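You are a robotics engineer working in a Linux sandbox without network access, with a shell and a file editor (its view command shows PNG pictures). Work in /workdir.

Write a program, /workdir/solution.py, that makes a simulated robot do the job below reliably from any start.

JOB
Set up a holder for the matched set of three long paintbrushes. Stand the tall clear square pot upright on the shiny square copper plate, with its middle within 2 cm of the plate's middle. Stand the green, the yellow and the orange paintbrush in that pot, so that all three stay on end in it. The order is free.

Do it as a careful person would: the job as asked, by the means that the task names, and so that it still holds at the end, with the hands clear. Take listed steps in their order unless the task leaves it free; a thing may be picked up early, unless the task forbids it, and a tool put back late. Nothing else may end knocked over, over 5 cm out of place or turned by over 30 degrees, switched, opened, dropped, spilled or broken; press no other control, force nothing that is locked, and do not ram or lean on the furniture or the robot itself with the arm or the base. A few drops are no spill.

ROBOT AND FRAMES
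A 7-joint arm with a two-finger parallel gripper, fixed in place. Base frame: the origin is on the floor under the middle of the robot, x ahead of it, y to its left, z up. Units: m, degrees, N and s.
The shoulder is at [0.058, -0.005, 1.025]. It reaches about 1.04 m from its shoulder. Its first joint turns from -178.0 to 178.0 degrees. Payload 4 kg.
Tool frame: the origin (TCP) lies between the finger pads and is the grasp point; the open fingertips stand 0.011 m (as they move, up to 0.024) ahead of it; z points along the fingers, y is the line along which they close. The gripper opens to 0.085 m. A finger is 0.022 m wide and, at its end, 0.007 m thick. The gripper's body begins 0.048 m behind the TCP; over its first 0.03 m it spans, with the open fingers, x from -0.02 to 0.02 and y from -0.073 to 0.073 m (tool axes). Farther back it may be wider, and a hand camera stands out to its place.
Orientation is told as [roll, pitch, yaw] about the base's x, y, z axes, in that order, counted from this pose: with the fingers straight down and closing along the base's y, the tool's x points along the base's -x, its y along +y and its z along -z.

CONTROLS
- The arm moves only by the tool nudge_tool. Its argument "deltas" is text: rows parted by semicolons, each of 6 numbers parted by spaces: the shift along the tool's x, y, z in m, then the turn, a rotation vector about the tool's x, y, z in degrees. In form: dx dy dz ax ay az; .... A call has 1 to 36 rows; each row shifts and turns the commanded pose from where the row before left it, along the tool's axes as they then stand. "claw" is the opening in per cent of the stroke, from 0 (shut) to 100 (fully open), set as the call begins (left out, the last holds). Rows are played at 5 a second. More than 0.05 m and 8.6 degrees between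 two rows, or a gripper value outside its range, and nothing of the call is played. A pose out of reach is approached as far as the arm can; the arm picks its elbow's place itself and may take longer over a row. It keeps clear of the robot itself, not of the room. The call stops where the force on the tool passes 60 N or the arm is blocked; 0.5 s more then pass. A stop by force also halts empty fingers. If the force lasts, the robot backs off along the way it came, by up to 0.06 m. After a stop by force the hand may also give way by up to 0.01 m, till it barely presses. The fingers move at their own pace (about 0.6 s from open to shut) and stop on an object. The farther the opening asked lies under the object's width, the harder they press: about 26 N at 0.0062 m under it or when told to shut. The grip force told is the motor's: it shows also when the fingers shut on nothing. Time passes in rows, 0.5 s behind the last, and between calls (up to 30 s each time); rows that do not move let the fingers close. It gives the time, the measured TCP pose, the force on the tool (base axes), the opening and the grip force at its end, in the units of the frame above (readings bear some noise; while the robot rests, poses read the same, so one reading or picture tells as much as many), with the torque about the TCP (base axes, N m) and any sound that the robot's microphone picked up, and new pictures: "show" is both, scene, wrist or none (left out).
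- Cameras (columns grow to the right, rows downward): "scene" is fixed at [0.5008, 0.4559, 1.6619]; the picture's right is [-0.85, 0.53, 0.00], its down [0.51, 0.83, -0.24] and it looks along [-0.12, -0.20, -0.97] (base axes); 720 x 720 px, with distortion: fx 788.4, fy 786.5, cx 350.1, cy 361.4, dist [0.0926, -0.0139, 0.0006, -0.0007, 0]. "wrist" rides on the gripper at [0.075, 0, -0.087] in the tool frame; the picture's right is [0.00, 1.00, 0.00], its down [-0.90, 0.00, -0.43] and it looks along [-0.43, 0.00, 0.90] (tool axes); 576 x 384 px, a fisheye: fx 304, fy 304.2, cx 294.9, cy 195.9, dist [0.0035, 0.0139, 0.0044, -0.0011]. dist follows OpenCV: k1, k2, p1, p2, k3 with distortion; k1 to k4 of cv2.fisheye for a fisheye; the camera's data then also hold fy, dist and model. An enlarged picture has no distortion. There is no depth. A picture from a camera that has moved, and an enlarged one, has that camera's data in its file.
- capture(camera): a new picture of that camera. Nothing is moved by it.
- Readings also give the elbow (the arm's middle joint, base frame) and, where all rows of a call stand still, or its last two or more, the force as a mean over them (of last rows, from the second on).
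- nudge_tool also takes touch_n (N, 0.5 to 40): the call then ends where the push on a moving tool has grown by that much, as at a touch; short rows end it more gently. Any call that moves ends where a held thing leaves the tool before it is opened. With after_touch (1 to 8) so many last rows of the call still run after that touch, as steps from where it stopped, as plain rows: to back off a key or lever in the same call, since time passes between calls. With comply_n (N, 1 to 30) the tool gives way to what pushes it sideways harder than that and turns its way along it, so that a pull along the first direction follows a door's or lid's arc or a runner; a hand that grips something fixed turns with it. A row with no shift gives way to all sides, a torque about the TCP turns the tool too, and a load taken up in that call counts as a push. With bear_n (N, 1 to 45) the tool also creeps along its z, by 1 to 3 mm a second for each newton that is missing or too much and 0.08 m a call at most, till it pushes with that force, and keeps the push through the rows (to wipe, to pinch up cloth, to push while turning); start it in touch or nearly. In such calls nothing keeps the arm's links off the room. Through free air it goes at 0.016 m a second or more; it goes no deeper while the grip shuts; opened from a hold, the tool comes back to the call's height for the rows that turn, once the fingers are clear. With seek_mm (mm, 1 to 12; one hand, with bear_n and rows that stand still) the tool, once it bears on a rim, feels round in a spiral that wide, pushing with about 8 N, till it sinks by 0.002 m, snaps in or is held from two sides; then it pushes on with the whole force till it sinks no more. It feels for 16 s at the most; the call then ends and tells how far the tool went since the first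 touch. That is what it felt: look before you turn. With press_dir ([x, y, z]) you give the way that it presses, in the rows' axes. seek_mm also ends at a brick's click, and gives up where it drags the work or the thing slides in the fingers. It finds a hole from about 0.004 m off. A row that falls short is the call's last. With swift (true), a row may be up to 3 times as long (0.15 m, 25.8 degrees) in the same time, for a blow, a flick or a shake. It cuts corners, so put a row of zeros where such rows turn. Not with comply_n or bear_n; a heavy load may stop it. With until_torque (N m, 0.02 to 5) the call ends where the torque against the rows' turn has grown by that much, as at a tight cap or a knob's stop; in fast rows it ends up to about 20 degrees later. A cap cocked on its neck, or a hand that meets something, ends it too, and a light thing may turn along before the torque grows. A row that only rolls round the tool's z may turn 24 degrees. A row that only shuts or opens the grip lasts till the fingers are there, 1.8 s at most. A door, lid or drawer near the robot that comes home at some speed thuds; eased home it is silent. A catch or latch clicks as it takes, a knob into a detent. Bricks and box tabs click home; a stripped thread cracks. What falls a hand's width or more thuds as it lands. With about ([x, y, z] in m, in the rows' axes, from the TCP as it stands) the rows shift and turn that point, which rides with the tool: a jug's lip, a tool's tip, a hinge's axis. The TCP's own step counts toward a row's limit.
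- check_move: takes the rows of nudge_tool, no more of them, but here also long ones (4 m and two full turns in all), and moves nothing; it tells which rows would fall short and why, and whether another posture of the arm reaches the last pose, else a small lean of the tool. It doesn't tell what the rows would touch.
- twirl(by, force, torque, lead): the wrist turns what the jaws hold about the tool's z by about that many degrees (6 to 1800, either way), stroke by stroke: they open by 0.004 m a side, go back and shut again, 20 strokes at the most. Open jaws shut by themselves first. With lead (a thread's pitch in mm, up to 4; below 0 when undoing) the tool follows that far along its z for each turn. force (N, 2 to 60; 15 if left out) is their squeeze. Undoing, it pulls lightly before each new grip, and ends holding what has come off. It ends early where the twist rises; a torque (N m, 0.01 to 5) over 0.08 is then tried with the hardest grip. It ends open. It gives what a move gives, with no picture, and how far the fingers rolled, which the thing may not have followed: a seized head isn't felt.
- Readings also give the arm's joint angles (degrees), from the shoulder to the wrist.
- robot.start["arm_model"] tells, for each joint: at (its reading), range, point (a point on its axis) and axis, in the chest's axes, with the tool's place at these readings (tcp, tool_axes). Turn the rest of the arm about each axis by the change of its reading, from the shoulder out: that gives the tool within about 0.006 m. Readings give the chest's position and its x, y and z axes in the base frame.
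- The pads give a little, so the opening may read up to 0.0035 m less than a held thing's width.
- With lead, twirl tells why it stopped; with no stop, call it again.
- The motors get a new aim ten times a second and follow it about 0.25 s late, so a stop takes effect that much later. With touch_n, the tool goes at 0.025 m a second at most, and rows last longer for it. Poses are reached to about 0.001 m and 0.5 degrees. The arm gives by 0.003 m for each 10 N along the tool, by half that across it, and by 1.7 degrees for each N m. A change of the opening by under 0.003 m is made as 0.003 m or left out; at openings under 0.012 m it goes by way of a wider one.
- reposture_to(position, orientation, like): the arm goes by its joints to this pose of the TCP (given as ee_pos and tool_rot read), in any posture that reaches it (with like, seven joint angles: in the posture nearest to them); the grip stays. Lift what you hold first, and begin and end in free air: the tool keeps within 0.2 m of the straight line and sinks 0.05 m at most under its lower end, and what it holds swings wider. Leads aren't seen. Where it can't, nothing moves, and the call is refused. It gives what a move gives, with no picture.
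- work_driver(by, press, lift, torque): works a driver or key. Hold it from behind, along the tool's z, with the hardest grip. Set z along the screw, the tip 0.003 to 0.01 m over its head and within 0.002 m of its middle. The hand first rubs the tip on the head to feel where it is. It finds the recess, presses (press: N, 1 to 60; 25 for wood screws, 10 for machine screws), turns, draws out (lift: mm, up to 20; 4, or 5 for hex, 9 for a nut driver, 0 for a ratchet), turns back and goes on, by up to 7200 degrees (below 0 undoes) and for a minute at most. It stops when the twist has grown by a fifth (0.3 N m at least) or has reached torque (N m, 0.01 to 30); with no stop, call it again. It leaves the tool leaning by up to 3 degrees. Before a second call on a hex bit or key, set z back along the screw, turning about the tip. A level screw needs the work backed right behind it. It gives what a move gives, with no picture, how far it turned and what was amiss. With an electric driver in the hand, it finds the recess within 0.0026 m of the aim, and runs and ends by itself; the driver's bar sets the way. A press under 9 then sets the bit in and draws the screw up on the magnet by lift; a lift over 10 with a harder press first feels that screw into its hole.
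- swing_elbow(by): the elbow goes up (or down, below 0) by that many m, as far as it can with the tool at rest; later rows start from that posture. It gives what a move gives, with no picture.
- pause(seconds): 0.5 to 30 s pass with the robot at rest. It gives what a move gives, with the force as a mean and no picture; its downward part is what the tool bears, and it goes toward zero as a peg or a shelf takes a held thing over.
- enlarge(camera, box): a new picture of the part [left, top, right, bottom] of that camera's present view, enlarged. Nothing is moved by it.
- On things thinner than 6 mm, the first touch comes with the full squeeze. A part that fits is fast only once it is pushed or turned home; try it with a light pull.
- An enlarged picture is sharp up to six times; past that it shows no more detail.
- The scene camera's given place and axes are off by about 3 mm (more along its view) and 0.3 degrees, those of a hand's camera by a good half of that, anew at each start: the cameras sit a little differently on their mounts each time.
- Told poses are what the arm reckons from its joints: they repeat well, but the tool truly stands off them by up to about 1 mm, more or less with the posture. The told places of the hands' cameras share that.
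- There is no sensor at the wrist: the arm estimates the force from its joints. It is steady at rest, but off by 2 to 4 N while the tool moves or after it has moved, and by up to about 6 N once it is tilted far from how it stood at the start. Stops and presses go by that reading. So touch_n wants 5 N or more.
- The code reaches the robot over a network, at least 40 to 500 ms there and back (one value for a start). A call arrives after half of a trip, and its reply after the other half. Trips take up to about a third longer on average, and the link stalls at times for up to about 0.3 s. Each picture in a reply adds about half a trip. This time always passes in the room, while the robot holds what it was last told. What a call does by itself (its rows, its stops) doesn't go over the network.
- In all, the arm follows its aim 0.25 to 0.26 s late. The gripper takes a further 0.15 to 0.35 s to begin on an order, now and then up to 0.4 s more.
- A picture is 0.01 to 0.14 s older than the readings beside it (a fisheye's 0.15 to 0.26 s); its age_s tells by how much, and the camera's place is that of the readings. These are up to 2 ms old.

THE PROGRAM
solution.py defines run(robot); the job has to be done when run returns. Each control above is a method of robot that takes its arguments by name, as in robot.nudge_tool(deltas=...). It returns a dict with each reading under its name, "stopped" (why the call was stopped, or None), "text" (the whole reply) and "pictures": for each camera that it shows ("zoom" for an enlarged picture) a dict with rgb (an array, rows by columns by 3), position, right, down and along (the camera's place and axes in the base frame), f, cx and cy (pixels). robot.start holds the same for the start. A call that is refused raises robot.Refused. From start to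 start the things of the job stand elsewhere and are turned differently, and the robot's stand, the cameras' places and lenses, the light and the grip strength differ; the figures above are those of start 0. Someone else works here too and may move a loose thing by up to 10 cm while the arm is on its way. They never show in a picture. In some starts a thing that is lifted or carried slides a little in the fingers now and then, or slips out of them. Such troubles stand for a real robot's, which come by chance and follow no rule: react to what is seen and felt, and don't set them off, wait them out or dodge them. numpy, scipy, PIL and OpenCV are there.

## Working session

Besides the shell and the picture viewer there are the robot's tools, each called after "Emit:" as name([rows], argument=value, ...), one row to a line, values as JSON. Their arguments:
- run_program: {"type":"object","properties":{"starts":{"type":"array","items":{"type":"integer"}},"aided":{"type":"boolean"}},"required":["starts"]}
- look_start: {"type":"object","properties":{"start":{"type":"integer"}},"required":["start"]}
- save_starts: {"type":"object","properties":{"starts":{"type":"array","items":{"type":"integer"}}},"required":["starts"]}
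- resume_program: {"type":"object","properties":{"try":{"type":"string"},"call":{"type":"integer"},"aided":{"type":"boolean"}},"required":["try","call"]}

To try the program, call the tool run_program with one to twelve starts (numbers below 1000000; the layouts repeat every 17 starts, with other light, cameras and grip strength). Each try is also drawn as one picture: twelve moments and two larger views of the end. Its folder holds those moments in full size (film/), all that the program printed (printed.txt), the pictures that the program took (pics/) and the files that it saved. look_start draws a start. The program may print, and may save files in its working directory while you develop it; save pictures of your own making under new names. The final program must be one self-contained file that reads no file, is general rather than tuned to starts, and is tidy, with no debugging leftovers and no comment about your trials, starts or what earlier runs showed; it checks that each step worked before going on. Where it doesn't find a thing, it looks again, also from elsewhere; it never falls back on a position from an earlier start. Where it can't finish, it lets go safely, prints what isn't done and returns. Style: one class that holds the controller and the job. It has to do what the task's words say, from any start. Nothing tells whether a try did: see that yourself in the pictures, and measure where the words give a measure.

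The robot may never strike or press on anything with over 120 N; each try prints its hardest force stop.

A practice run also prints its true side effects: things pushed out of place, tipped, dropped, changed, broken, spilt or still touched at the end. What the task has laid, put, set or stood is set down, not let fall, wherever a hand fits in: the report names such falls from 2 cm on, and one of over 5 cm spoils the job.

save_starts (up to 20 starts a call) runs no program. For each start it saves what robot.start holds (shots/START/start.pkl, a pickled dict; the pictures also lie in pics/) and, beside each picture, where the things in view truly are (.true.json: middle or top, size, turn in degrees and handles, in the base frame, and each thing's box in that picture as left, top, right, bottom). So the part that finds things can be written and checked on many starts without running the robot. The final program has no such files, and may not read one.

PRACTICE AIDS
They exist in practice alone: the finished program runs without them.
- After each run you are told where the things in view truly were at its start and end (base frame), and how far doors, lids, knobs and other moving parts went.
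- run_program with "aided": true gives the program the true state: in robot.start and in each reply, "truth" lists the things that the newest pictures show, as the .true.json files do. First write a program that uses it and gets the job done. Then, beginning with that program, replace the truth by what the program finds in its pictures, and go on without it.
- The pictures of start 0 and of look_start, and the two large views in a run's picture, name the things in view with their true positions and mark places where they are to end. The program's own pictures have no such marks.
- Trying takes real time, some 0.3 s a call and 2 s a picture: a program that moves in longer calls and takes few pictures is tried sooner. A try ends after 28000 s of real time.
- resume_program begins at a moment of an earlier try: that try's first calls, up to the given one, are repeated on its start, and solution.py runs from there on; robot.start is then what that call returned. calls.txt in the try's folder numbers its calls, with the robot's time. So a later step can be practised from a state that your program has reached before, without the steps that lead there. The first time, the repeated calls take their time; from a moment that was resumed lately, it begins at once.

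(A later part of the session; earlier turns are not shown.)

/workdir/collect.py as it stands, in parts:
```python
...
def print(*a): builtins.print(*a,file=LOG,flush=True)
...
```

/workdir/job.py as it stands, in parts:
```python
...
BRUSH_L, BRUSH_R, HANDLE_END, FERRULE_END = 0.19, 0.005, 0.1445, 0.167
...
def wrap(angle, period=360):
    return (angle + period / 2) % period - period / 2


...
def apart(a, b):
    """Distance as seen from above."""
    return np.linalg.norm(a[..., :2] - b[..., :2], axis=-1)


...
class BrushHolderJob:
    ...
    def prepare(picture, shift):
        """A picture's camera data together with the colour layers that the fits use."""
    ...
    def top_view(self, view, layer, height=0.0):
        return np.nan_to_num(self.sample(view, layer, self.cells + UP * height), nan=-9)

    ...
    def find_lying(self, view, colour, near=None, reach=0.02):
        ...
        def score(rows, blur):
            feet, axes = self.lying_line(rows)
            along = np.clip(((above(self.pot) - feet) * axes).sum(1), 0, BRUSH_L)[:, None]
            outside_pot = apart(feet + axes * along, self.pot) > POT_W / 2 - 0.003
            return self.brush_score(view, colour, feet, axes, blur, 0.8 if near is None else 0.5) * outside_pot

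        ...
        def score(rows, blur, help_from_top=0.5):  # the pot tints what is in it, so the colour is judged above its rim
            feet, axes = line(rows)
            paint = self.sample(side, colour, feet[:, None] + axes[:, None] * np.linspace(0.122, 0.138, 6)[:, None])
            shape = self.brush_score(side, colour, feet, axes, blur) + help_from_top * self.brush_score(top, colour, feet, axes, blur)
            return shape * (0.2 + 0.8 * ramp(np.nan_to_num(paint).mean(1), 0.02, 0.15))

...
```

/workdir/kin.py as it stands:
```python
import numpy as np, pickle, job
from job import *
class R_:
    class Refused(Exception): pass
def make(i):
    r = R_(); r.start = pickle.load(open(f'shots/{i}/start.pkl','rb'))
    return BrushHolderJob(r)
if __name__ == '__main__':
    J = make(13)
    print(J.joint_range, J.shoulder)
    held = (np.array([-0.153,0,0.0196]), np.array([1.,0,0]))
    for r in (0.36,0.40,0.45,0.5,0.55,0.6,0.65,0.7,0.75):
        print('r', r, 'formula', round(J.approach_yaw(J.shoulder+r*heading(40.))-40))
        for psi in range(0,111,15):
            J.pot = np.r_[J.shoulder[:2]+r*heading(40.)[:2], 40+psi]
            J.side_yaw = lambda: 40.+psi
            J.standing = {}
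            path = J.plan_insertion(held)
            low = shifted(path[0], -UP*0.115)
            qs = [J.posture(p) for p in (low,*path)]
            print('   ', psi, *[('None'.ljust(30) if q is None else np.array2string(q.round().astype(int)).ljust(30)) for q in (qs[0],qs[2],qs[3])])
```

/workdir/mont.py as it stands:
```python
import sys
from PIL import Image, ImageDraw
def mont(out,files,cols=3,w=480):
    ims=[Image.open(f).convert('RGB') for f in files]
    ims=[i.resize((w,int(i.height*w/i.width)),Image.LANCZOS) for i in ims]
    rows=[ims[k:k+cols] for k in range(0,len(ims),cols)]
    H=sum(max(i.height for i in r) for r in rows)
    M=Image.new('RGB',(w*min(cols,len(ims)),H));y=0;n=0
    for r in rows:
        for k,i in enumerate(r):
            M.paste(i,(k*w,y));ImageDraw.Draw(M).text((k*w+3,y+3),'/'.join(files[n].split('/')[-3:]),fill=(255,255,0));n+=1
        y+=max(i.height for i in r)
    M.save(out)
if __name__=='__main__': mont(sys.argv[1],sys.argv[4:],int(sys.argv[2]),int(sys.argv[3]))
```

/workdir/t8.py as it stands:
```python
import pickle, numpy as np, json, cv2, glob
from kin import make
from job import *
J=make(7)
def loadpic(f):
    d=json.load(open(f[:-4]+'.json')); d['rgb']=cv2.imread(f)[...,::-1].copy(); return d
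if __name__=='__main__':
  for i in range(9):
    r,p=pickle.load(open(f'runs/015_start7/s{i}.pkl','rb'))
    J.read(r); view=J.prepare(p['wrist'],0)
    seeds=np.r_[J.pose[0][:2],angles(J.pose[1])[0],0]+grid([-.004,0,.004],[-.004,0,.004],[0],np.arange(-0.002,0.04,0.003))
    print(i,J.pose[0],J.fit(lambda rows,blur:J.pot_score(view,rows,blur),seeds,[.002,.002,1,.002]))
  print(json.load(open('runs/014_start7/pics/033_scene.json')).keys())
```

```bash
cd /workdir; grep -E "find_lying|find_standing|SETBACK|choose_brush" runs/017_start5/log.txt | cut -c1-150; echo; grep -E "find_lying|find_standing|SETBACK|choose_brush" runs/017_start11/log.txt | cut -c1-150 | tail -42; ls runs/017_start5/pics | grep png | tail -8 | tr '\n' ' '; echo; ls runs/017_start11/pics | grep png | tail -24 | tr '\n' ' '
```

```text
SETBACK the pot is no longer between the fingers
    find_lying ['green'] ([  0.508    0.4241 -36.353 ], 0.8433) 0.2s
    find_lying ['yellow'] ([  0.4915   0.223  -37.8499], 0.8718) 0.2s
    find_lying ['orange'] ([  0.7184   0.2995 -60.4408], 0.8698) 0.5s
    choose_brush_grasp ['green'] ((0.1530, 0, 0), True) 0.0s
    find_lying ['green'] ([  0.5067   0.4184 -36.8073], 0.9485) 0.2s
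    find_lying ['green', 0.012] ([  0.5061   0.4185 -36.9771], 0.8400) 0.2s
    find_standing ['green'] ([0.2891 0.4186 0.726 ], [-0.0196 -0.0407  0.999 ]) 0.4s
    find_standing ['yellow'] None 0.4s
    find_standing ['orange'] None 0.4s
    find_lying ['green'] ([  0.2822   0.4188 -34.2756], -0.0000) 0.2s
    find_lying ['yellow'] ([  0.4912   0.2231 -37.8605], 0.8697) 0.2s
    find_lying ['orange'] ([  0.7183   0.2997 -60.4594], 0.8687) 0.5s
    choose_brush_grasp ['yellow'] ((0.1530, 0, 0), True) 0.0s
    find_lying ['yellow'] ([  0.4892   0.2176 -38.0971], 0.9119) 0.2s
    find_lying ['yellow', 0.012] ([  0.4881   0.2176 -38.4116], 0.8126) 0.2s
SETBACK the yellow brush has shifted in the fingers
    find_lying ['green'] ([  0.2807   0.4184 -32.9638], 0.0000) 0.2s
    find_lying ['yellow'] ([ 0.5808  0.338  91.8556], 0.8816) 0.2s
    find_lying ['orange'] ([  0.7184   0.2995 -60.4439], 0.8684) 0.5s
    choose_brush_grasp ['yellow'] ((0.1530, 0, 0), True) 0.0s
    find_lying ['yellow'] ([ 0.5766  0.3373 92.0544], 0.9133) 0.2s
    find_lying ['yellow', 0.012] ([ 0.5764  0.3373 92.122 ], 0.8514) 0.2s
    find_standing ['green'] ([0.2888 0.4182 0.726 ], [-0.0157 -0.0381  0.9992]) 0.4s
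    find_standing ['yellow'] ([0.3203 0.4396 0.726 ], [-0.0067  0.0349  0.9994]) 0.4s
    find_standing ['orange'] ([0.344  0.4002 0.726 ], [0.0712 0.024  0.9972]) 0.4s
    find_lying ['green'] (None, 0.0000) 0.0s
    find_lying ['yellow'] ([  0.2945   0.5923 229.809 ], 0.0962) 0.2s
    find_lying ['orange'] ([  0.8494   0.3644 135.0414], 0.3781) 0.5s

    find_standing ['orange'] ([0.2379 0.4125 0.726 ], [-0.0815  0.0211  0.9965]) 0.4s
    find_lying ['green'] ([  0.4431   0.2182 -72.3301], 0.9236) 0.2s
    find_lying ['yellow'] ([  0.6396   0.191  227.5332], 0.9312) 0.2s
    find_lying ['orange'] ([  0.1964   0.7829 -50.6222], 0.5335) 0.4s
    choose_brush_grasp ['green'] ((0.1530, 0, 0), True) 0.0s
    find_lying ['green'] ([  0.4403   0.218  -72.1712], 0.9738) 0.2s
    find_lying ['green', 0.012] ([  0.4398   0.2182 -71.4533], 0.8883) 0.2s
    find_standing ['green'] ([0.2516 0.4491 0.726 ], [0.0235 0.002  0.9997]) 0.4s
    find_standing ['yellow'] None 0.4s
    find_standing ['orange'] ([0.2514 0.4053 0.726 ], [-0.1786  0.0738  0.9811]) 0.4s
    find_lying ['green'] ([  0.1863   0.512  136.414 ], 0.2390) 0.2s
    find_lying ['yellow'] ([  0.6396   0.191  227.5475], 0.9316) 0.2s
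    find_lying ['orange'] ([  0.1413   0.8574 -51.5063], 0.5055) 0.4s
    choose_brush_grasp ['yellow'] ((0.1530, 0, 0), True) 0.0s
    find_lying ['yellow'] ([  0.6357   0.1903 227.7796], 0.8474) 0.2s
    find_lying ['yellow', 0.012] ([  0.6358   0.1911 227.3722], 0.9286) 0.2s
    find_standing ['green'] ([0.2537 0.4484 0.726 ], [0.0137 0.0053 0.9999]) 0.4s
    find_standing ['yellow'] ([0.2308 0.422  0.726 ], [-0.0023 -0.0308  0.9995]) 0.4s
    find_standing ['orange'] None 0.4s
    find_lying ['green'] ([  0.1873   0.5126 135.9839], 0.2411) 0.2s
    find_lying ['yellow'] ([  0.8109   0.3238 134.9753], 0.2653) 0.2s
    find_lying ['orange'] ([  0.1952   0.7843 -50.6498], 0.5544) 0.4s
    find_standing ['green'] ([0.2563 0.4454 0.726 ], [-0.0182  0.0354  0.9992]) 0.4s
    find_standing ['yellow'] ([0.2389 0.4161 0.726 ], [-0.0512  0.013   0.9986]) 0.4s
    find_standing ['orange'] None 0.4s
    find_lying ['orange'] ([  0.1964   0.7829 -50.5472], 0.5556) 0.4s
    find_lying ['orange'] ([  0.1563   0.8318 -51.9265], 0.4982) 0.3s
    find_lying ['orange'] ([ 0.5066 -0.3608 79.0733], 0.1715) 0.2s
    find_lying ['orange'] ([ -0.0613   0.3423 225.3463], 0.3648) 0.3s
    choose_brush_grasp ['orange'] ((0.1460, -10, 0), True) 0.1s
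    find_lying ['orange'] ([  0.173    0.8077 -54.0344], 0.3991) 0.2s
SETBACK the orange brush is not where it was seen
    find_lying ['green'] ([  0.1873   0.5126 135.9979], 0.2410) 0.2s
    find_lying ['yellow'] ([  0.8411   0.2931 -45.0102], 0.2478) 0.2s
    find_lying ['orange'] ([  0.0906   0.9227 124.9302], 0.5200) 0.3s
    find_standing ['green'] ([0.2556 0.4457 0.726 ], [-0.0101  0.0342  0.9994]) 0.4s
    find_standing ['yellow'] ([0.2407 0.4156 0.726 ], [-0.0813  0.0286  0.9963]) 0.4s
    find_standing ['orange'] None 0.4s
    find_lying ['orange'] ([  0.0907   0.9226 124.9187], 0.5219) 0.3s
    find_lying ['orange'] ([ 0.1656  0.3286 46.0095], 0.2238) 0.3s
    find_lying ['orange'] ([ 0.5063 -0.3598 79.3022], 0.1907) 0.2s
    find_lying ['orange'] ([  0.1983   0.792  -56.3435], 0.4205) 0.3s
143_wrist.png 150_wrist.png 152_wrist.png 158_scene.png 159_wrist.png 168_wrist.png 169_scene.png 173_scene.png 
138_wrist.png 147_wrist.png 148_scene.png 152_scene.png 157_wrist.png 163_wrist.png 165_wrist.png 172_scene.png 173_wrist.png 182_wrist.png 183_scene.png 187_scene.png 191_wrist.png 195_wrist.png 200_wrist.png 204_wrist.png 205_scene.png 211_wrist.png 215_scene.png 219_wrist.png 223_wrist.png 228_wrist.png 232_wrist.png 233_scene.png 
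```

```bash
cd /workdir && python3 mont.py v/a.png 3 620 runs/017_start5/pics/168_wrist.png runs/017_start11/pics/{147_wrist,182_wrist}.png runs/017_start5/pics/{173_scene,169_scene}.png runs/017_start11/pics/187_scene.png
```

```text
(no output)
```

View /workdir/v/a.png

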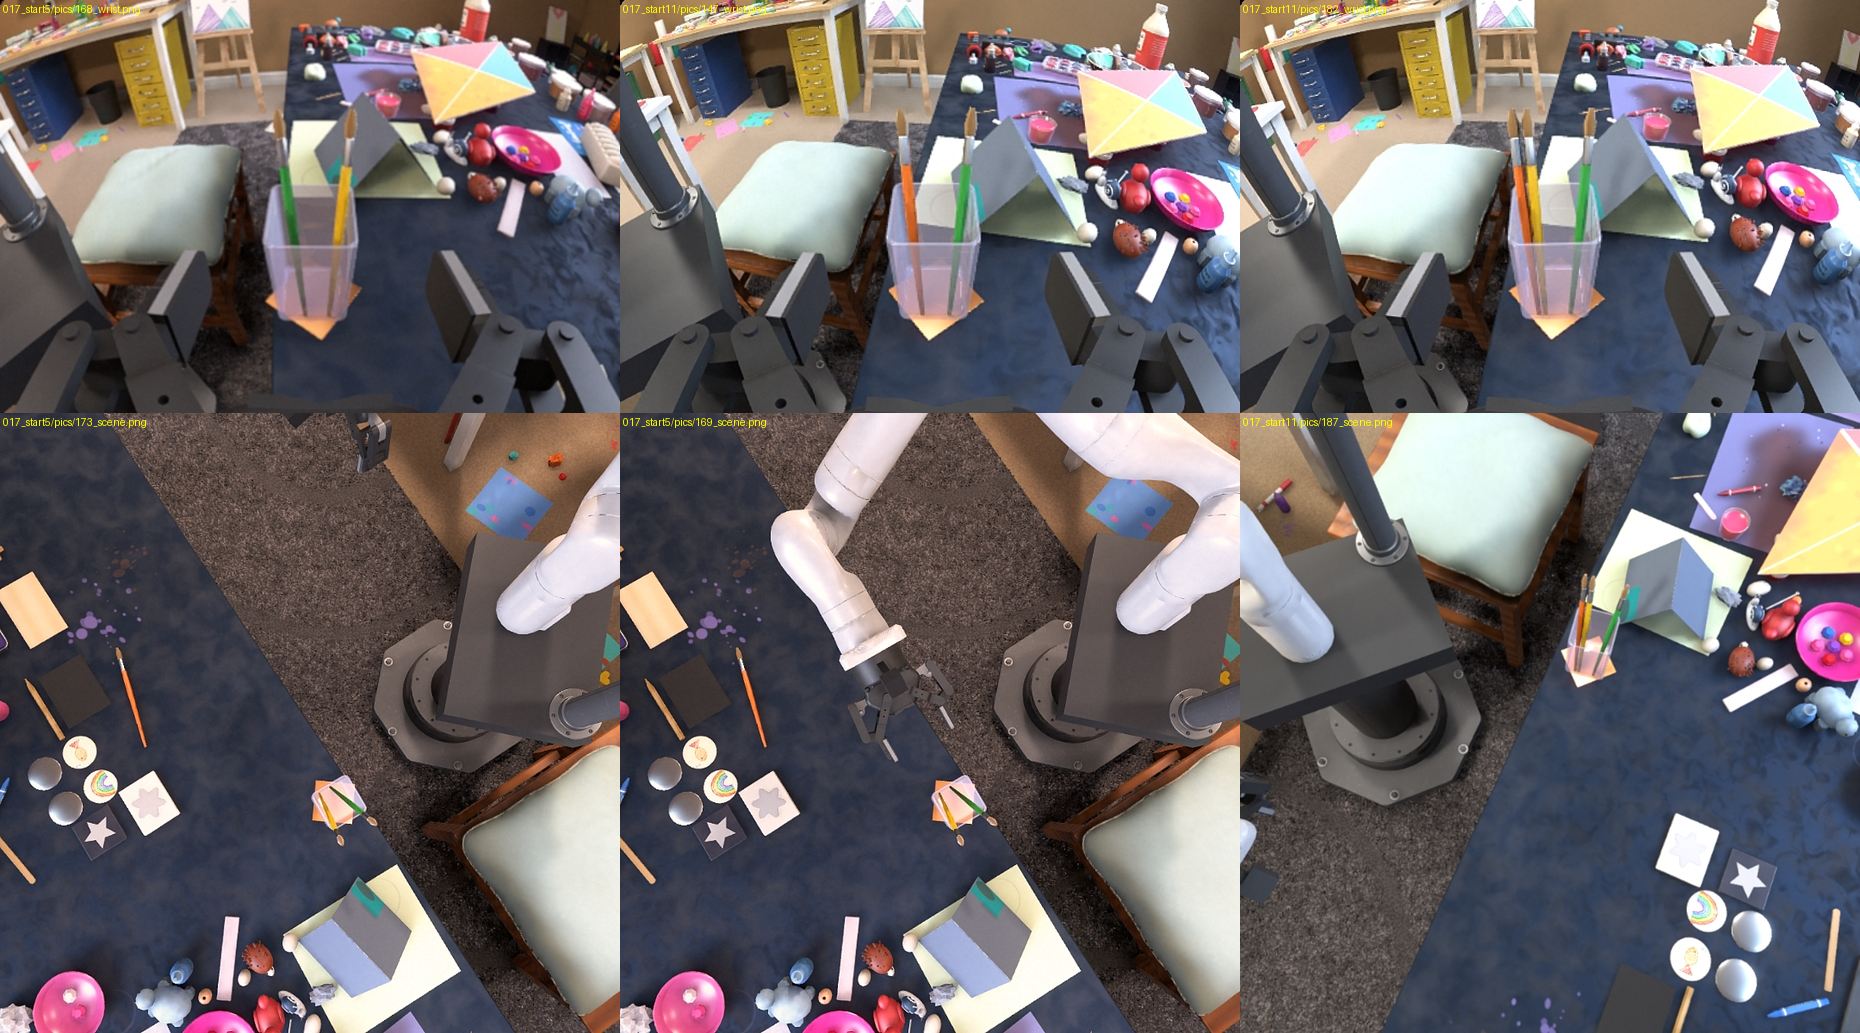

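```bash
cd /workdir && cat > t16.py <<'EOF'
from heldset import *
from kin import make
J=make(5); J.pot=np.array([.3185,.4125,42.])
pic=loadpic('runs/017_start5/pics/173_scene.png')
fit=J.fit
def f2(score,seeds,spread):
    near=apart(seeds,true)<0.02
    rough=np.concatenate([score(seeds[i:i+2000],2.) for i in range(0,len(seeds),2000)])
    print('   seeds',len(seeds),'near',near.sum(),'rough near',rough[near].max().round(2) if near.any() else None,'other',rough[~near].max().round(2),end=' ')
    return fit(score,seeds,spread)
J.fit=f2
for sh in ([0,0,0],[.004,.001,0],[.005,-.005,0],[.002,.002,0],[.0045,.0035,0]):
    true=np.array([.714,.296,0])+sh
    v=J.prepare(pic,np.array(sh)); print(J.find_lying(v,'orange'))
paint=np.maximum(J.top_view(v,'orange',BRUSH_R),0)
thin=cv2.morphologyEx(paint,cv2.MORPH_TOPHAT,np.ones((7,7)))>0.07
cv2.imwrite('v/a.png',cv2.resize(np.uint8(thin[400:800,380:780])*255,None,fx=2,fy=2,interpolation=0))
EOF
python3 t16.py; grep -E "find_pot \[\]" runs/017_start5/log.txt | tail -8
```

```text
   seeds 6912 near 168 rough near 0.9 other 0.48 (array([  0.71234327,   0.30415776, -60.49549092]), 0.8682010782295859)
   seeds 6720 near 253 rough near 0.72 other 0.46 (array([  0.71645398,   0.30497086, -60.45494051]), 0.8686489383314508)
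   seeds 6432 near 213 rough near 0.85 other 0.48 (array([  0.71737498,   0.29918899, -60.43824939]), 0.8686849287477674)
   seeds 7296 near 191 rough near 0.89 other 0.48 (array([  0.71437311,   0.3061077 , -60.4525953 ]), 0.8687144143102774)
   seeds 7392 near 146 rough near 0.87 other 0.48 (array([  0.71687109,   0.30760773, -60.47817777]), 0.8682191652847311)
    find_pot [] ([ 0.4316  0.5335 70.2788], 0.9829) 1.1s
    find_pot [] ([ 0.4349  0.5299 69.7907], 0.7624) 0.1s
    find_pot [] ([ 0.3214  0.4101 42.256 ], 0.8323) 0.1s
    find_pot [] ([ 0.3166  0.4155 41.4135], 0.8217) 0.1s
    find_pot [] ([ 0.3226  0.4109 41.4808], 0.8211) 0.1s
    find_pot [] ([ 0.3225  0.4111 42.3854], 0.8115) 0.1s
    find_pot [] ([ 0.3225  0.4111 42.4493], 0.8108) 0.1s
    find_pot [] ([ 0.3224  0.4108 40.8886], 0.7778) 0.1s
```

```bash
cd /workdir && cat > t16.py <<'EOF'
from heldset import *
from kin import make
J=make(5); J.pot=np.array([.3224,.4108,41.])
pic=loadpic('runs/017_start5/pics/173_scene.png')
fit=J.fit
def f2(score,seeds,spread):
    near=apart(seeds,true)<0.02
    rough=np.concatenate([score(seeds[i:i+2000],2.) for i in range(0,len(seeds),2000)])
    global info
    info=('seeds',len(seeds),'near',near.sum(),'rough near',rough[near].max().round(2) if near.any() else None,'other',rough[~near].max().round(2))
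    return fit(score,seeds,spread)
J.fit=f2
rng=np.random.default_rng(1)
for k in range(30):
    sh=np.array([.006,-.0046,0])+rng.normal(0,.0007,3)*[1,1,0]*(k>0)
    true=np.array([.7124,.304,0])+sh
    v=J.prepare(pic,np.array(sh)); r=J.find_lying(v,'orange')
    if r[1]<.8: print(k,sh,r,info)
EOF
python3 t16.py
```

```text
(no output)
```

```bash
cd /workdir && cat > t16.py <<'EOF'
from heldset import *
from kin import make
J=make(5); J.pot=np.array([.3224,.4108,41.])
pic=loadpic('runs/017_start5/pics/173_scene.png')
def f2(score,seeds,spread):
    near=(apart(seeds,true)<0.02)&(np.abs(wrap(seeds[:,2]+60.4))<6)
    return near.sum(), (score(seeds[near],2.).max() if near.any() else 0)
J.fit=f2
rng=np.random.default_rng(1); v0=J.prepare(pic,0); R=[]
for k in range(400):
    sh=np.array([.006,-.0046,0])+rng.normal(0,.0015,3)*[1,1,0]
    true=np.array([.7124,.304,0])+sh
    R.append(J.find_lying({**v0,'position':v0['position']+sh},'orange'))
R=np.array(R); print(np.sort(R[:,1])[:20].round(2), np.sort(R[:,0])[:10])
EOF
python3 t16.py
```

```text
[0.13 0.17 0.21 0.25 0.26 0.29 0.3  0.3  0.32 0.33 0.36 0.37 0.38 0.38
 0.39 0.39 0.39 0.4  0.41 0.41] [27. 35. 40. 40. 44. 46. 48. 49. 50. 52.]
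```

```bash
cd /workdir && wc -l job.py && sed -n 1,330p job.py
```

```text
877 job.py
"""Stands the clear pot on the copper plate and the three paintbrushes, bristles up, in the pot.

Every round begins with a fresh look at the table and does the next thing that is still open, so a
thing that was moved or has slipped is simply found and taken again. Things are found by fitting
their known shapes to the pictures. Units are metres and degrees. A pose is (position, rotation
matrix) of the tool; a thing on the table is (x, y, yaw) of its middle.
"""
import itertools

import cv2
import numpy as np
from scipy.spatial.transform import Rotation

UP = np.array([0.0, 0.0, 1.0])
TABLE = 0.72
POT_W, POT_H, POT_FLOOR = 0.066, 0.118, 0.004
PLATE_W, PLATE_H = 0.070, 0.002
BRUSH_L, BRUSH_R, HANDLE_END, FERRULE_END = 0.19, 0.005, 0.1445, 0.167
BRUSH_PROFILE = ([0, 0.01, 0.04, 0.08, 0.11, 0.14, 0.176, 0.19],
                 [0.0022, 0.0028, 0.0035, 0.0043, 0.0048, 0.0044, 0.0045, 0.002])
HUES = {'green': (85, 105, 155, 175), 'yellow': (31, 38, 58, 70), 'orange': (-10, 4, 27, 33)}

FULL_OPENING, BRUSH_OPENING = 0.085, 0.019
FINGERTIP = 0.0238      # how far the shut fingers reach past the tool's origin
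CARRY_LIFT = 0.018      # clears flat things, yet keeps a slip harmless
TRAVEL_Z = 1.02         # the empty hand crosses the table at this height
ON_PLATE = 0.012        # the pot is set again if it is farther than this from the plate's middle
CELL = 0.0025           # grid of the top views
ROUNDS, PATIENCE = 30, 10  # rounds in all, and setbacks in a row, before giving up


def heading(yaw):
    yaw = np.radians(yaw)
    return np.stack([np.cos(yaw), np.sin(yaw), np.zeros_like(yaw)], -1)


def azimuth(v):
    return np.degrees(np.arctan2(v[..., 1], v[..., 0]))


def wrap(angle, period=360):
    return (angle + period / 2) % period - period / 2


def unit(v):
    return v / np.linalg.norm(v, axis=-1, keepdims=True)


def ramp(x, zero, one):
    return np.clip((x - zero) / (one - zero), 0, 1)


def grid(*axes):
    return np.stack(np.meshgrid(*axes, indexing='ij'), -1).reshape(-1, len(axes))


def apart(a, b):
    """Distance as seen from above."""
    return np.linalg.norm(a[..., :2] - b[..., :2], axis=-1)


def above(thing, height=0.0):
    """The point at that height over the table, at a thing's place."""
    return np.concatenate([thing[..., :2], np.zeros_like(thing[..., :1]) + TABLE + height], -1)


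def shifted(pose, shift):
    return pose[0] + shift, pose[1]


def about_vertical(yaw):
    return Rotation.from_euler('z', yaw, degrees=True).as_matrix()


def attitude(yaw, tilt=0, roll=0):
    """Tool axes with the fingers down and x along yaw; tilt raises the fingers toward yaw."""
    return Rotation.from_euler('ZYX', [yaw, -tilt, roll], degrees=True).as_matrix() * [1, -1, -1]


def angles(R):
    """The inverse of attitude."""
    return Rotation.from_matrix(R * [1, -1, -1]).as_euler('ZYX', degrees=True) * [1, -1, 1]


def require(condition, setback):
    if not condition:
        raise RuntimeError(setback)


class BrushHolderJob:
    def __init__(self, robot):
        self.robot = robot
        start, model = robot.start, robot.start['arm_model']
        chest, origin = np.array(start['chest axes']).T, np.array(start['chest position'])
        self.joint_zero, self.joint_range = np.array(model['at']), np.array(model['range'], float)
        self.joint_points = np.array(model['point']) @ chest.T + origin
        self.joint_axes = unit(np.array(model['axis']) @ chest.T)
        self.zero_pose = (chest @ np.array(model['tcp']) + origin,
                          Rotation.from_matrix(chest @ np.array(model['tool_axes']).T).as_matrix())
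        self.shoulder = self.joint_points[1]
        self.read(start)

        scene = start['pictures']['scene']
        eye, along = np.array(scene['position']), np.array(scene['along'])
        self.work_bearing = self.bearing(eye + along * (TABLE - eye[2]) / along[2])
        self.ticks = np.arange(-1, 1, CELL)
        self.cells = grid(self.ticks, self.ticks, [TABLE]).reshape(len(self.ticks), -1, 3)
        self.random = np.random.default_rng(0)

        self.scene_shift = np.zeros(3)  # corrects the scene camera's told place
        self.views = []                 # this round's pictures of the whole table
        self.room = self.margin = None  # maps: distance to the nearest thing, and to the table's edge
        self.pot = self.plate = None
        self.bare_tint = 0.0            # how blue the pot's floor looks on the bare table
        self.just_set = False
        self.standing = {}              # colour: (foot, axis) of the brushes in the pot
        self.tried = []                 # (colour, place, grasp) of the brush grasps so far
        self.rest_height = None         # the tool's height at which what it holds rests on the table
        self.way_back = []              # poses that bring what it holds low and level again
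        self.undone = ['the pot is not on the plate', 'the brushes are not in the pot']

    # ------------------------------------------------------------------ the arm

    def read(self, reply):
        R = Rotation.from_euler('xyz', reply['tool_rot'], degrees=True).as_matrix() * [-1, 1, -1]
        self.pose = np.array(reply['ee_pos']), R
        self.joints, self.width = np.array(reply['joint angles']), reply['gripper_width']
        return reply['stopped'] if 'stopped' in reply else None

    def bearing(self, point):
        return azimuth(point[..., :2] - self.shoulder[:2])

    def forward(self, joints):
        """Tool positions and rotations, and the joints' points and axes, for rows of joint angles."""
        R, shift, points, axes = np.tile(np.eye(3), (len(joints), 1, 1)), 0, [], []
        for angle, point, axis in zip((joints - self.joint_zero).T, self.joint_points, self.joint_axes):
            points.append(R @ point + shift)
            axes.append(R @ axis)
            R = R @ Rotation.from_rotvec(angle[:, None] * axis, degrees=True).as_matrix()
            shift = points[-1] - R @ point
        return R @ self.zero_pose[0] + shift, R @ self.zero_pose[1], np.stack(points, 1), np.stack(axes, 1)

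    def posture(self, pose):
        """Elbow-up joint angles for a pose, or None if there are none."""
        bearing = self.bearing(pose[0])
        twist = wrap(angles(pose[1])[0] - bearing)
        low, high = (self.joint_range + [6, -6]).T
        low[1], high[1], low[3] = -10, 85, 12
        q = np.array([[bearing + side, 45, 1.4 * side, 75, 0, 55, roll]
                      for side in (0, -35, 35) for roll in (twist, twist - 360 * np.sign(twist))])
        for _ in range(40):
            q = np.clip(q, low, high)
            p, R, points, axes = self.forward(q)
            error = np.hstack([pose[0] - p, 0.3 * Rotation.from_matrix(pose[1] @ R.transpose(0, 2, 1)).as_rotvec()])
            J = np.concatenate([np.cross(axes, p[:, None] - points), 0.3 * axes], 2)
            for _ in range(2):  # the second pass leaves out joints that push against their limits
                step = np.degrees(J @ np.linalg.solve(J.transpose(0, 2, 1) @ J + 2e-4 * np.eye(6), error[..., None]))[..., 0]
                J = J * (((q > low) | (step > 0)) & ((q < high) | (step < 0)))[..., None]
            q = q + step / np.maximum(1, np.abs(step).max(1, keepdims=True) / 20)
        q = np.clip(q, low, high)[np.linalg.norm(error, axis=1) < 5e-4]
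        return min(q, key=lambda a: abs(a[2]) + 0.3 * abs(a[4]) + 0.1 * abs(a[6] - 60), default=None)

    def in_reach(self, *poses):
        return all(self.posture(pose) is not None for pose in poses)

    @staticmethod
    def subdivide(path, step, turn):
        poses = [path[0]]
        for p, R in path[1:]:
            p0, R0 = poses[-1]
            spin = Rotation.from_matrix(R0.T @ R).as_rotvec(degrees=True)
            n = int(np.ceil(max(np.linalg.norm(p - p0) / step, np.linalg.norm(spin) / turn, 1)))
            poses += [(p0 + (p - p0) * t, R0 @ Rotation.from_rotvec(spin * t, degrees=True).as_matrix())
                      for t in np.arange(1, n + 1) / n]
        return poses

    def rows(self, path, step, turn):
        poses = self.subdivide([self.pose, *path], step, turn)
        deltas = [np.r_[R0.T @ (p - p0), Rotation.from_matrix(R0.T @ R).as_rotvec(degrees=True)]
                  for (p0, R0), (p, R) in zip(poses, poses[1:])]
        return [' '.join(f'{value:.6f}' for value in row) for row in deltas]

    def can_follow(self, path):
        rows = self.rows(path, 0.2, 40)[:36]
        return 'would fall short' not in self.robot.check_move(deltas='; '.join(rows))

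    def play(self, rows, **options):
        for i in range(0, len(rows), 36):
            stop = self.read(self.robot.nudge_tool(deltas='; '.join(rows[i:i + 36]), **options))
            if stop:
                return stop
        return None

    def move(self, path, step=0.025):
        """Moves through free air and checks that the tool arrived."""
        stop = self.play(self.rows([*path, path[-1]], step, 7))
        require(not stop, stop)
        require(np.linalg.norm(self.pose[0] - path[-1][0]) < 0.01, 'the arm fell short of its goal')

    def feel(self, path, step=0.005):
        """Moves slowly, ending at a touch; tells how far the tool is from the goal."""
        self.play(self.rows(path, step, 3), touch_n=7)
        return np.linalg.norm(self.pose[0] - path[-1][0])

    def grip(self, opening):
        self.play(['0 0 0 0 0 0'] * 2, claw=float(np.clip(100 * opening / FULL_OPENING, 0, 100)))

    def turn_to(self, pose):
        """The change of yaw that leads to a pose without winding the last joint to its stop."""
        twist = wrap(angles(self.pose[1])[0] - self.bearing(self.pose[0]))
        if abs(self.joints[6]) > 90:
            twist = self.joints[6] + wrap(twist - self.joints[6])
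        bearing = self.bearing(pose[0])
        return wrap(angles(pose[1])[0] - bearing) - twist + wrap(bearing - self.bearing(self.pose[0]))

    @staticmethod
    def sweep(start, goal, pivot, turn=None):
        """Poses that turn from start to goal while the point pivot (tool axes) goes straight."""
        first, last = angles(start[1]), angles(goal[1])
        change = last - first
        change[0] = wrap(change[0]) if turn is None else turn + wrap(change[0] - turn)
        n = int(np.ceil(max(abs(change[0]) / 25, abs(change[1]) / 15, 1)))
        a, b = start[0] + start[1] @ pivot, goal[0] + goal[1] @ pivot
        turned = [(t, attitude(*(first + change * t))) for t in np.arange(1, n + 1) / n]
        return [(a + (b - a) * t - R @ pivot, R) for t, R in turned]

    def aloft(self, pose, height=TRAVEL_Z):
        """The pose raised to that height, and drawn in if the arm is too short for it."""
        p, R = np.r_[pose[0][:2], max(height, pose[0][2])], pose[1]
        for _ in range(30):
            if np.linalg.norm(p - 0.31 * R[:, 2] - self.shoulder) > 0.70:
                p = p - 0.01 * heading(self.bearing(p))
        return p, R

    def travel(self, goal):
        """Takes the empty hand to a pose by way of the travel height, in a tidy posture."""
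        if self.pose[0][2] < TRAVEL_Z - 0.01:
            back = shifted(self.pose, -0.04 * self.pose[1][:, 2])
            self.play(self.rows([back, self.aloft(back)], 0.025, 7))
            require(self.pose[0][2] > TRAVEL_Z - 0.05, 'the hand could not be raised')
        over = self.aloft(goal)
        joints = self.posture(over)
        try:
            require(joints is not None, 'no posture')
            orientation = Rotation.from_matrix(over[1] * [-1, 1, -1]).as_euler('xyz', degrees=True)
            self.read(self.robot.reposture_to(position=over[0].tolist(), orientation=orientation.tolist(),
                                              like=joints.tolist()))
        except (RuntimeError, self.robot.Refused):
            self.move(self.sweep(self.pose, over, np.zeros(3), self.turn_to(over)), 0.04)
        self.move([over, goal], 0.03)

    def park(self):
        """Takes the hand to the side, out of the scene camera's sight of the things."""
        self.travel((0.42 * heading(-10) + UP * TRAVEL_Z, attitude(40)))

    def clearance(self, path, opening, held=None):
        """How near the hand, and a held brush (foot and axis in tool axes), come to the pot and its brushes."""
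        h = opening / 2
        boxes = np.array([  # from and to in x, |y| and z: fingers, links, body, wrist and cameras
            [-0.011, 0.011, h, h + 0.007, -0.014, 0.024], [-0.011, 0.011, h, h + 0.013, -0.014, 0.019],
            [-0.014, 0.014, h, min(h + 0.04, 0.073), -0.036, -0.012], [-0.02, 0.02, h, 0.073, -0.096, -0.034],
            [-0.02, 0.02, 0, 0.045, -0.1, -0.048], [-0.039, 0.039, 0, 0.039, -0.32, -0.099],
            [-0.055, 0, 0, 0.025, -0.124, -0.084], [0.066, 0.101, 0, 0.015, -0.118, -0.082],
            [0, 0.082, 0, 0.048, -0.175, -0.112]])
        walls = grid(*[np.linspace(-POT_W / 2, POT_W / 2, 7)] * 2, np.linspace(0, POT_H + PLATE_H, 10))
        walls = walls[np.abs(walls[:, :2]).max(1) > 0.49 * POT_W]
        points = np.vstack([above(self.pot) + walls @ about_vertical(-self.pot[2])]
                           + [foot + axis * np.linspace(0, BRUSH_L, 32)[:, None] for foot, axis in self.standing.values()])
        radius = np.where(np.arange(len(points)) < len(walls), 0, 0.004)
        least = 1.0
        for p, R in self.subdivide(path, 0.012, 8):
            local = (points - p) @ R
            folded = np.c_[local[:, 0], np.abs(local[:, 1]), local[:, 2]][:, None]
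            outside = np.maximum(np.maximum(boxes[:, 0::2] - folded, folded - boxes[:, 1::2]), 0)
            distance = np.linalg.norm(outside, axis=2).min(1)
            if held is not None:
                along = np.clip((local - held[0]) @ held[1], 0, BRUSH_L)[:, None]
                distance = np.minimum(distance, np.linalg.norm(local - held[0] - along * held[1], axis=1) - 0.004)
            least = min(least, (distance - radius).min())
        return least

    # ------------------------------------------------------------------ the pictures

    def look(self, camera):
        picture = self.robot.capture(camera=camera)['pictures'][camera]
        return self.prepare(picture, self.scene_shift if camera == 'scene' else 0)

    @staticmethod
    def prepare(picture, shift):
        """A picture's camera data together with the colour layers that the fits use."""
        rgb = cv2.GaussianBlur(picture['rgb'].astype(np.float32) / 255, (0, 0), 0.6)
        red, _, blue = cv2.split(rgb)
        hue, saturation, value = cv2.split(cv2.cvtColor(rgb, cv2.COLOR_RGB2HSV))
        hue, chroma, light = wrap(hue), saturation * value, np.log(rgb.mean(2) + 0.03)

        def band(a, b, c, d):
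            return ramp(hue, a, b) * ramp(hue, d, c)

        return {**picture, 'position': np.array(picture['position']) + shift,
                **{colour: band(*hues) * chroma for colour, hues in HUES.items()},
                'bristle': band(5, 15, 40, 50) * chroma,
                'copper': np.maximum(band(-20, -5, 36, 44) * ramp(chroma, 0.04, 0.12), ramp(value, 0.85, 0.9)),
                'warm': red - 0.9 * blue,
                'cool': (blue - red) / (blue + red + 0.05),
                'light': light,
                'milky': light + np.log(np.maximum(blue - 0.3 * red, 0) + 0.05)}

    @staticmethod
    def project(view, points):
        axes = np.float32([view['right'], view['down'], view['along']])
        x, y, z = np.moveaxis(np.float32(points - view['position']) @ axes.T, -1, 0)
        k = np.float32(view['dist'])
        if view['model'] == 'fisheye':
            r = np.hypot(x, y) + 1e-9
            angle = np.arctan2(r, z)
            scale = angle / r * np.polyval([k[3], k[2], k[1], k[0], 1], angle * angle)
        else:
            z = np.maximum(z, 1e-3)
            scale = np.polyval([k[4], k[1], k[0], 1], np.minimum((x * x + y * y) / (z * z), 1.5)) / z
        return np.float32(np.stack([x * scale * view['f'] + view['cx'], y * scale * view['fy'] + view['cy']], -1))

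    def sample(self, view, layer, points):
        """A layer's values where the points show; NaN outside the picture."""
        pixels = self.project(view, points).reshape(len(points), -1, 2)
        return cv2.remap(view[layer], pixels, None, cv2.INTER_LINEAR, borderValue=np.nan).reshape(points.shape[:-1])

    def top_view(self, view, layer, height=0.0):
        return np.nan_to_num(self.sample(view, layer, self.cells + UP * height), nan=-9)

    def on_map(self, chart, points):
```

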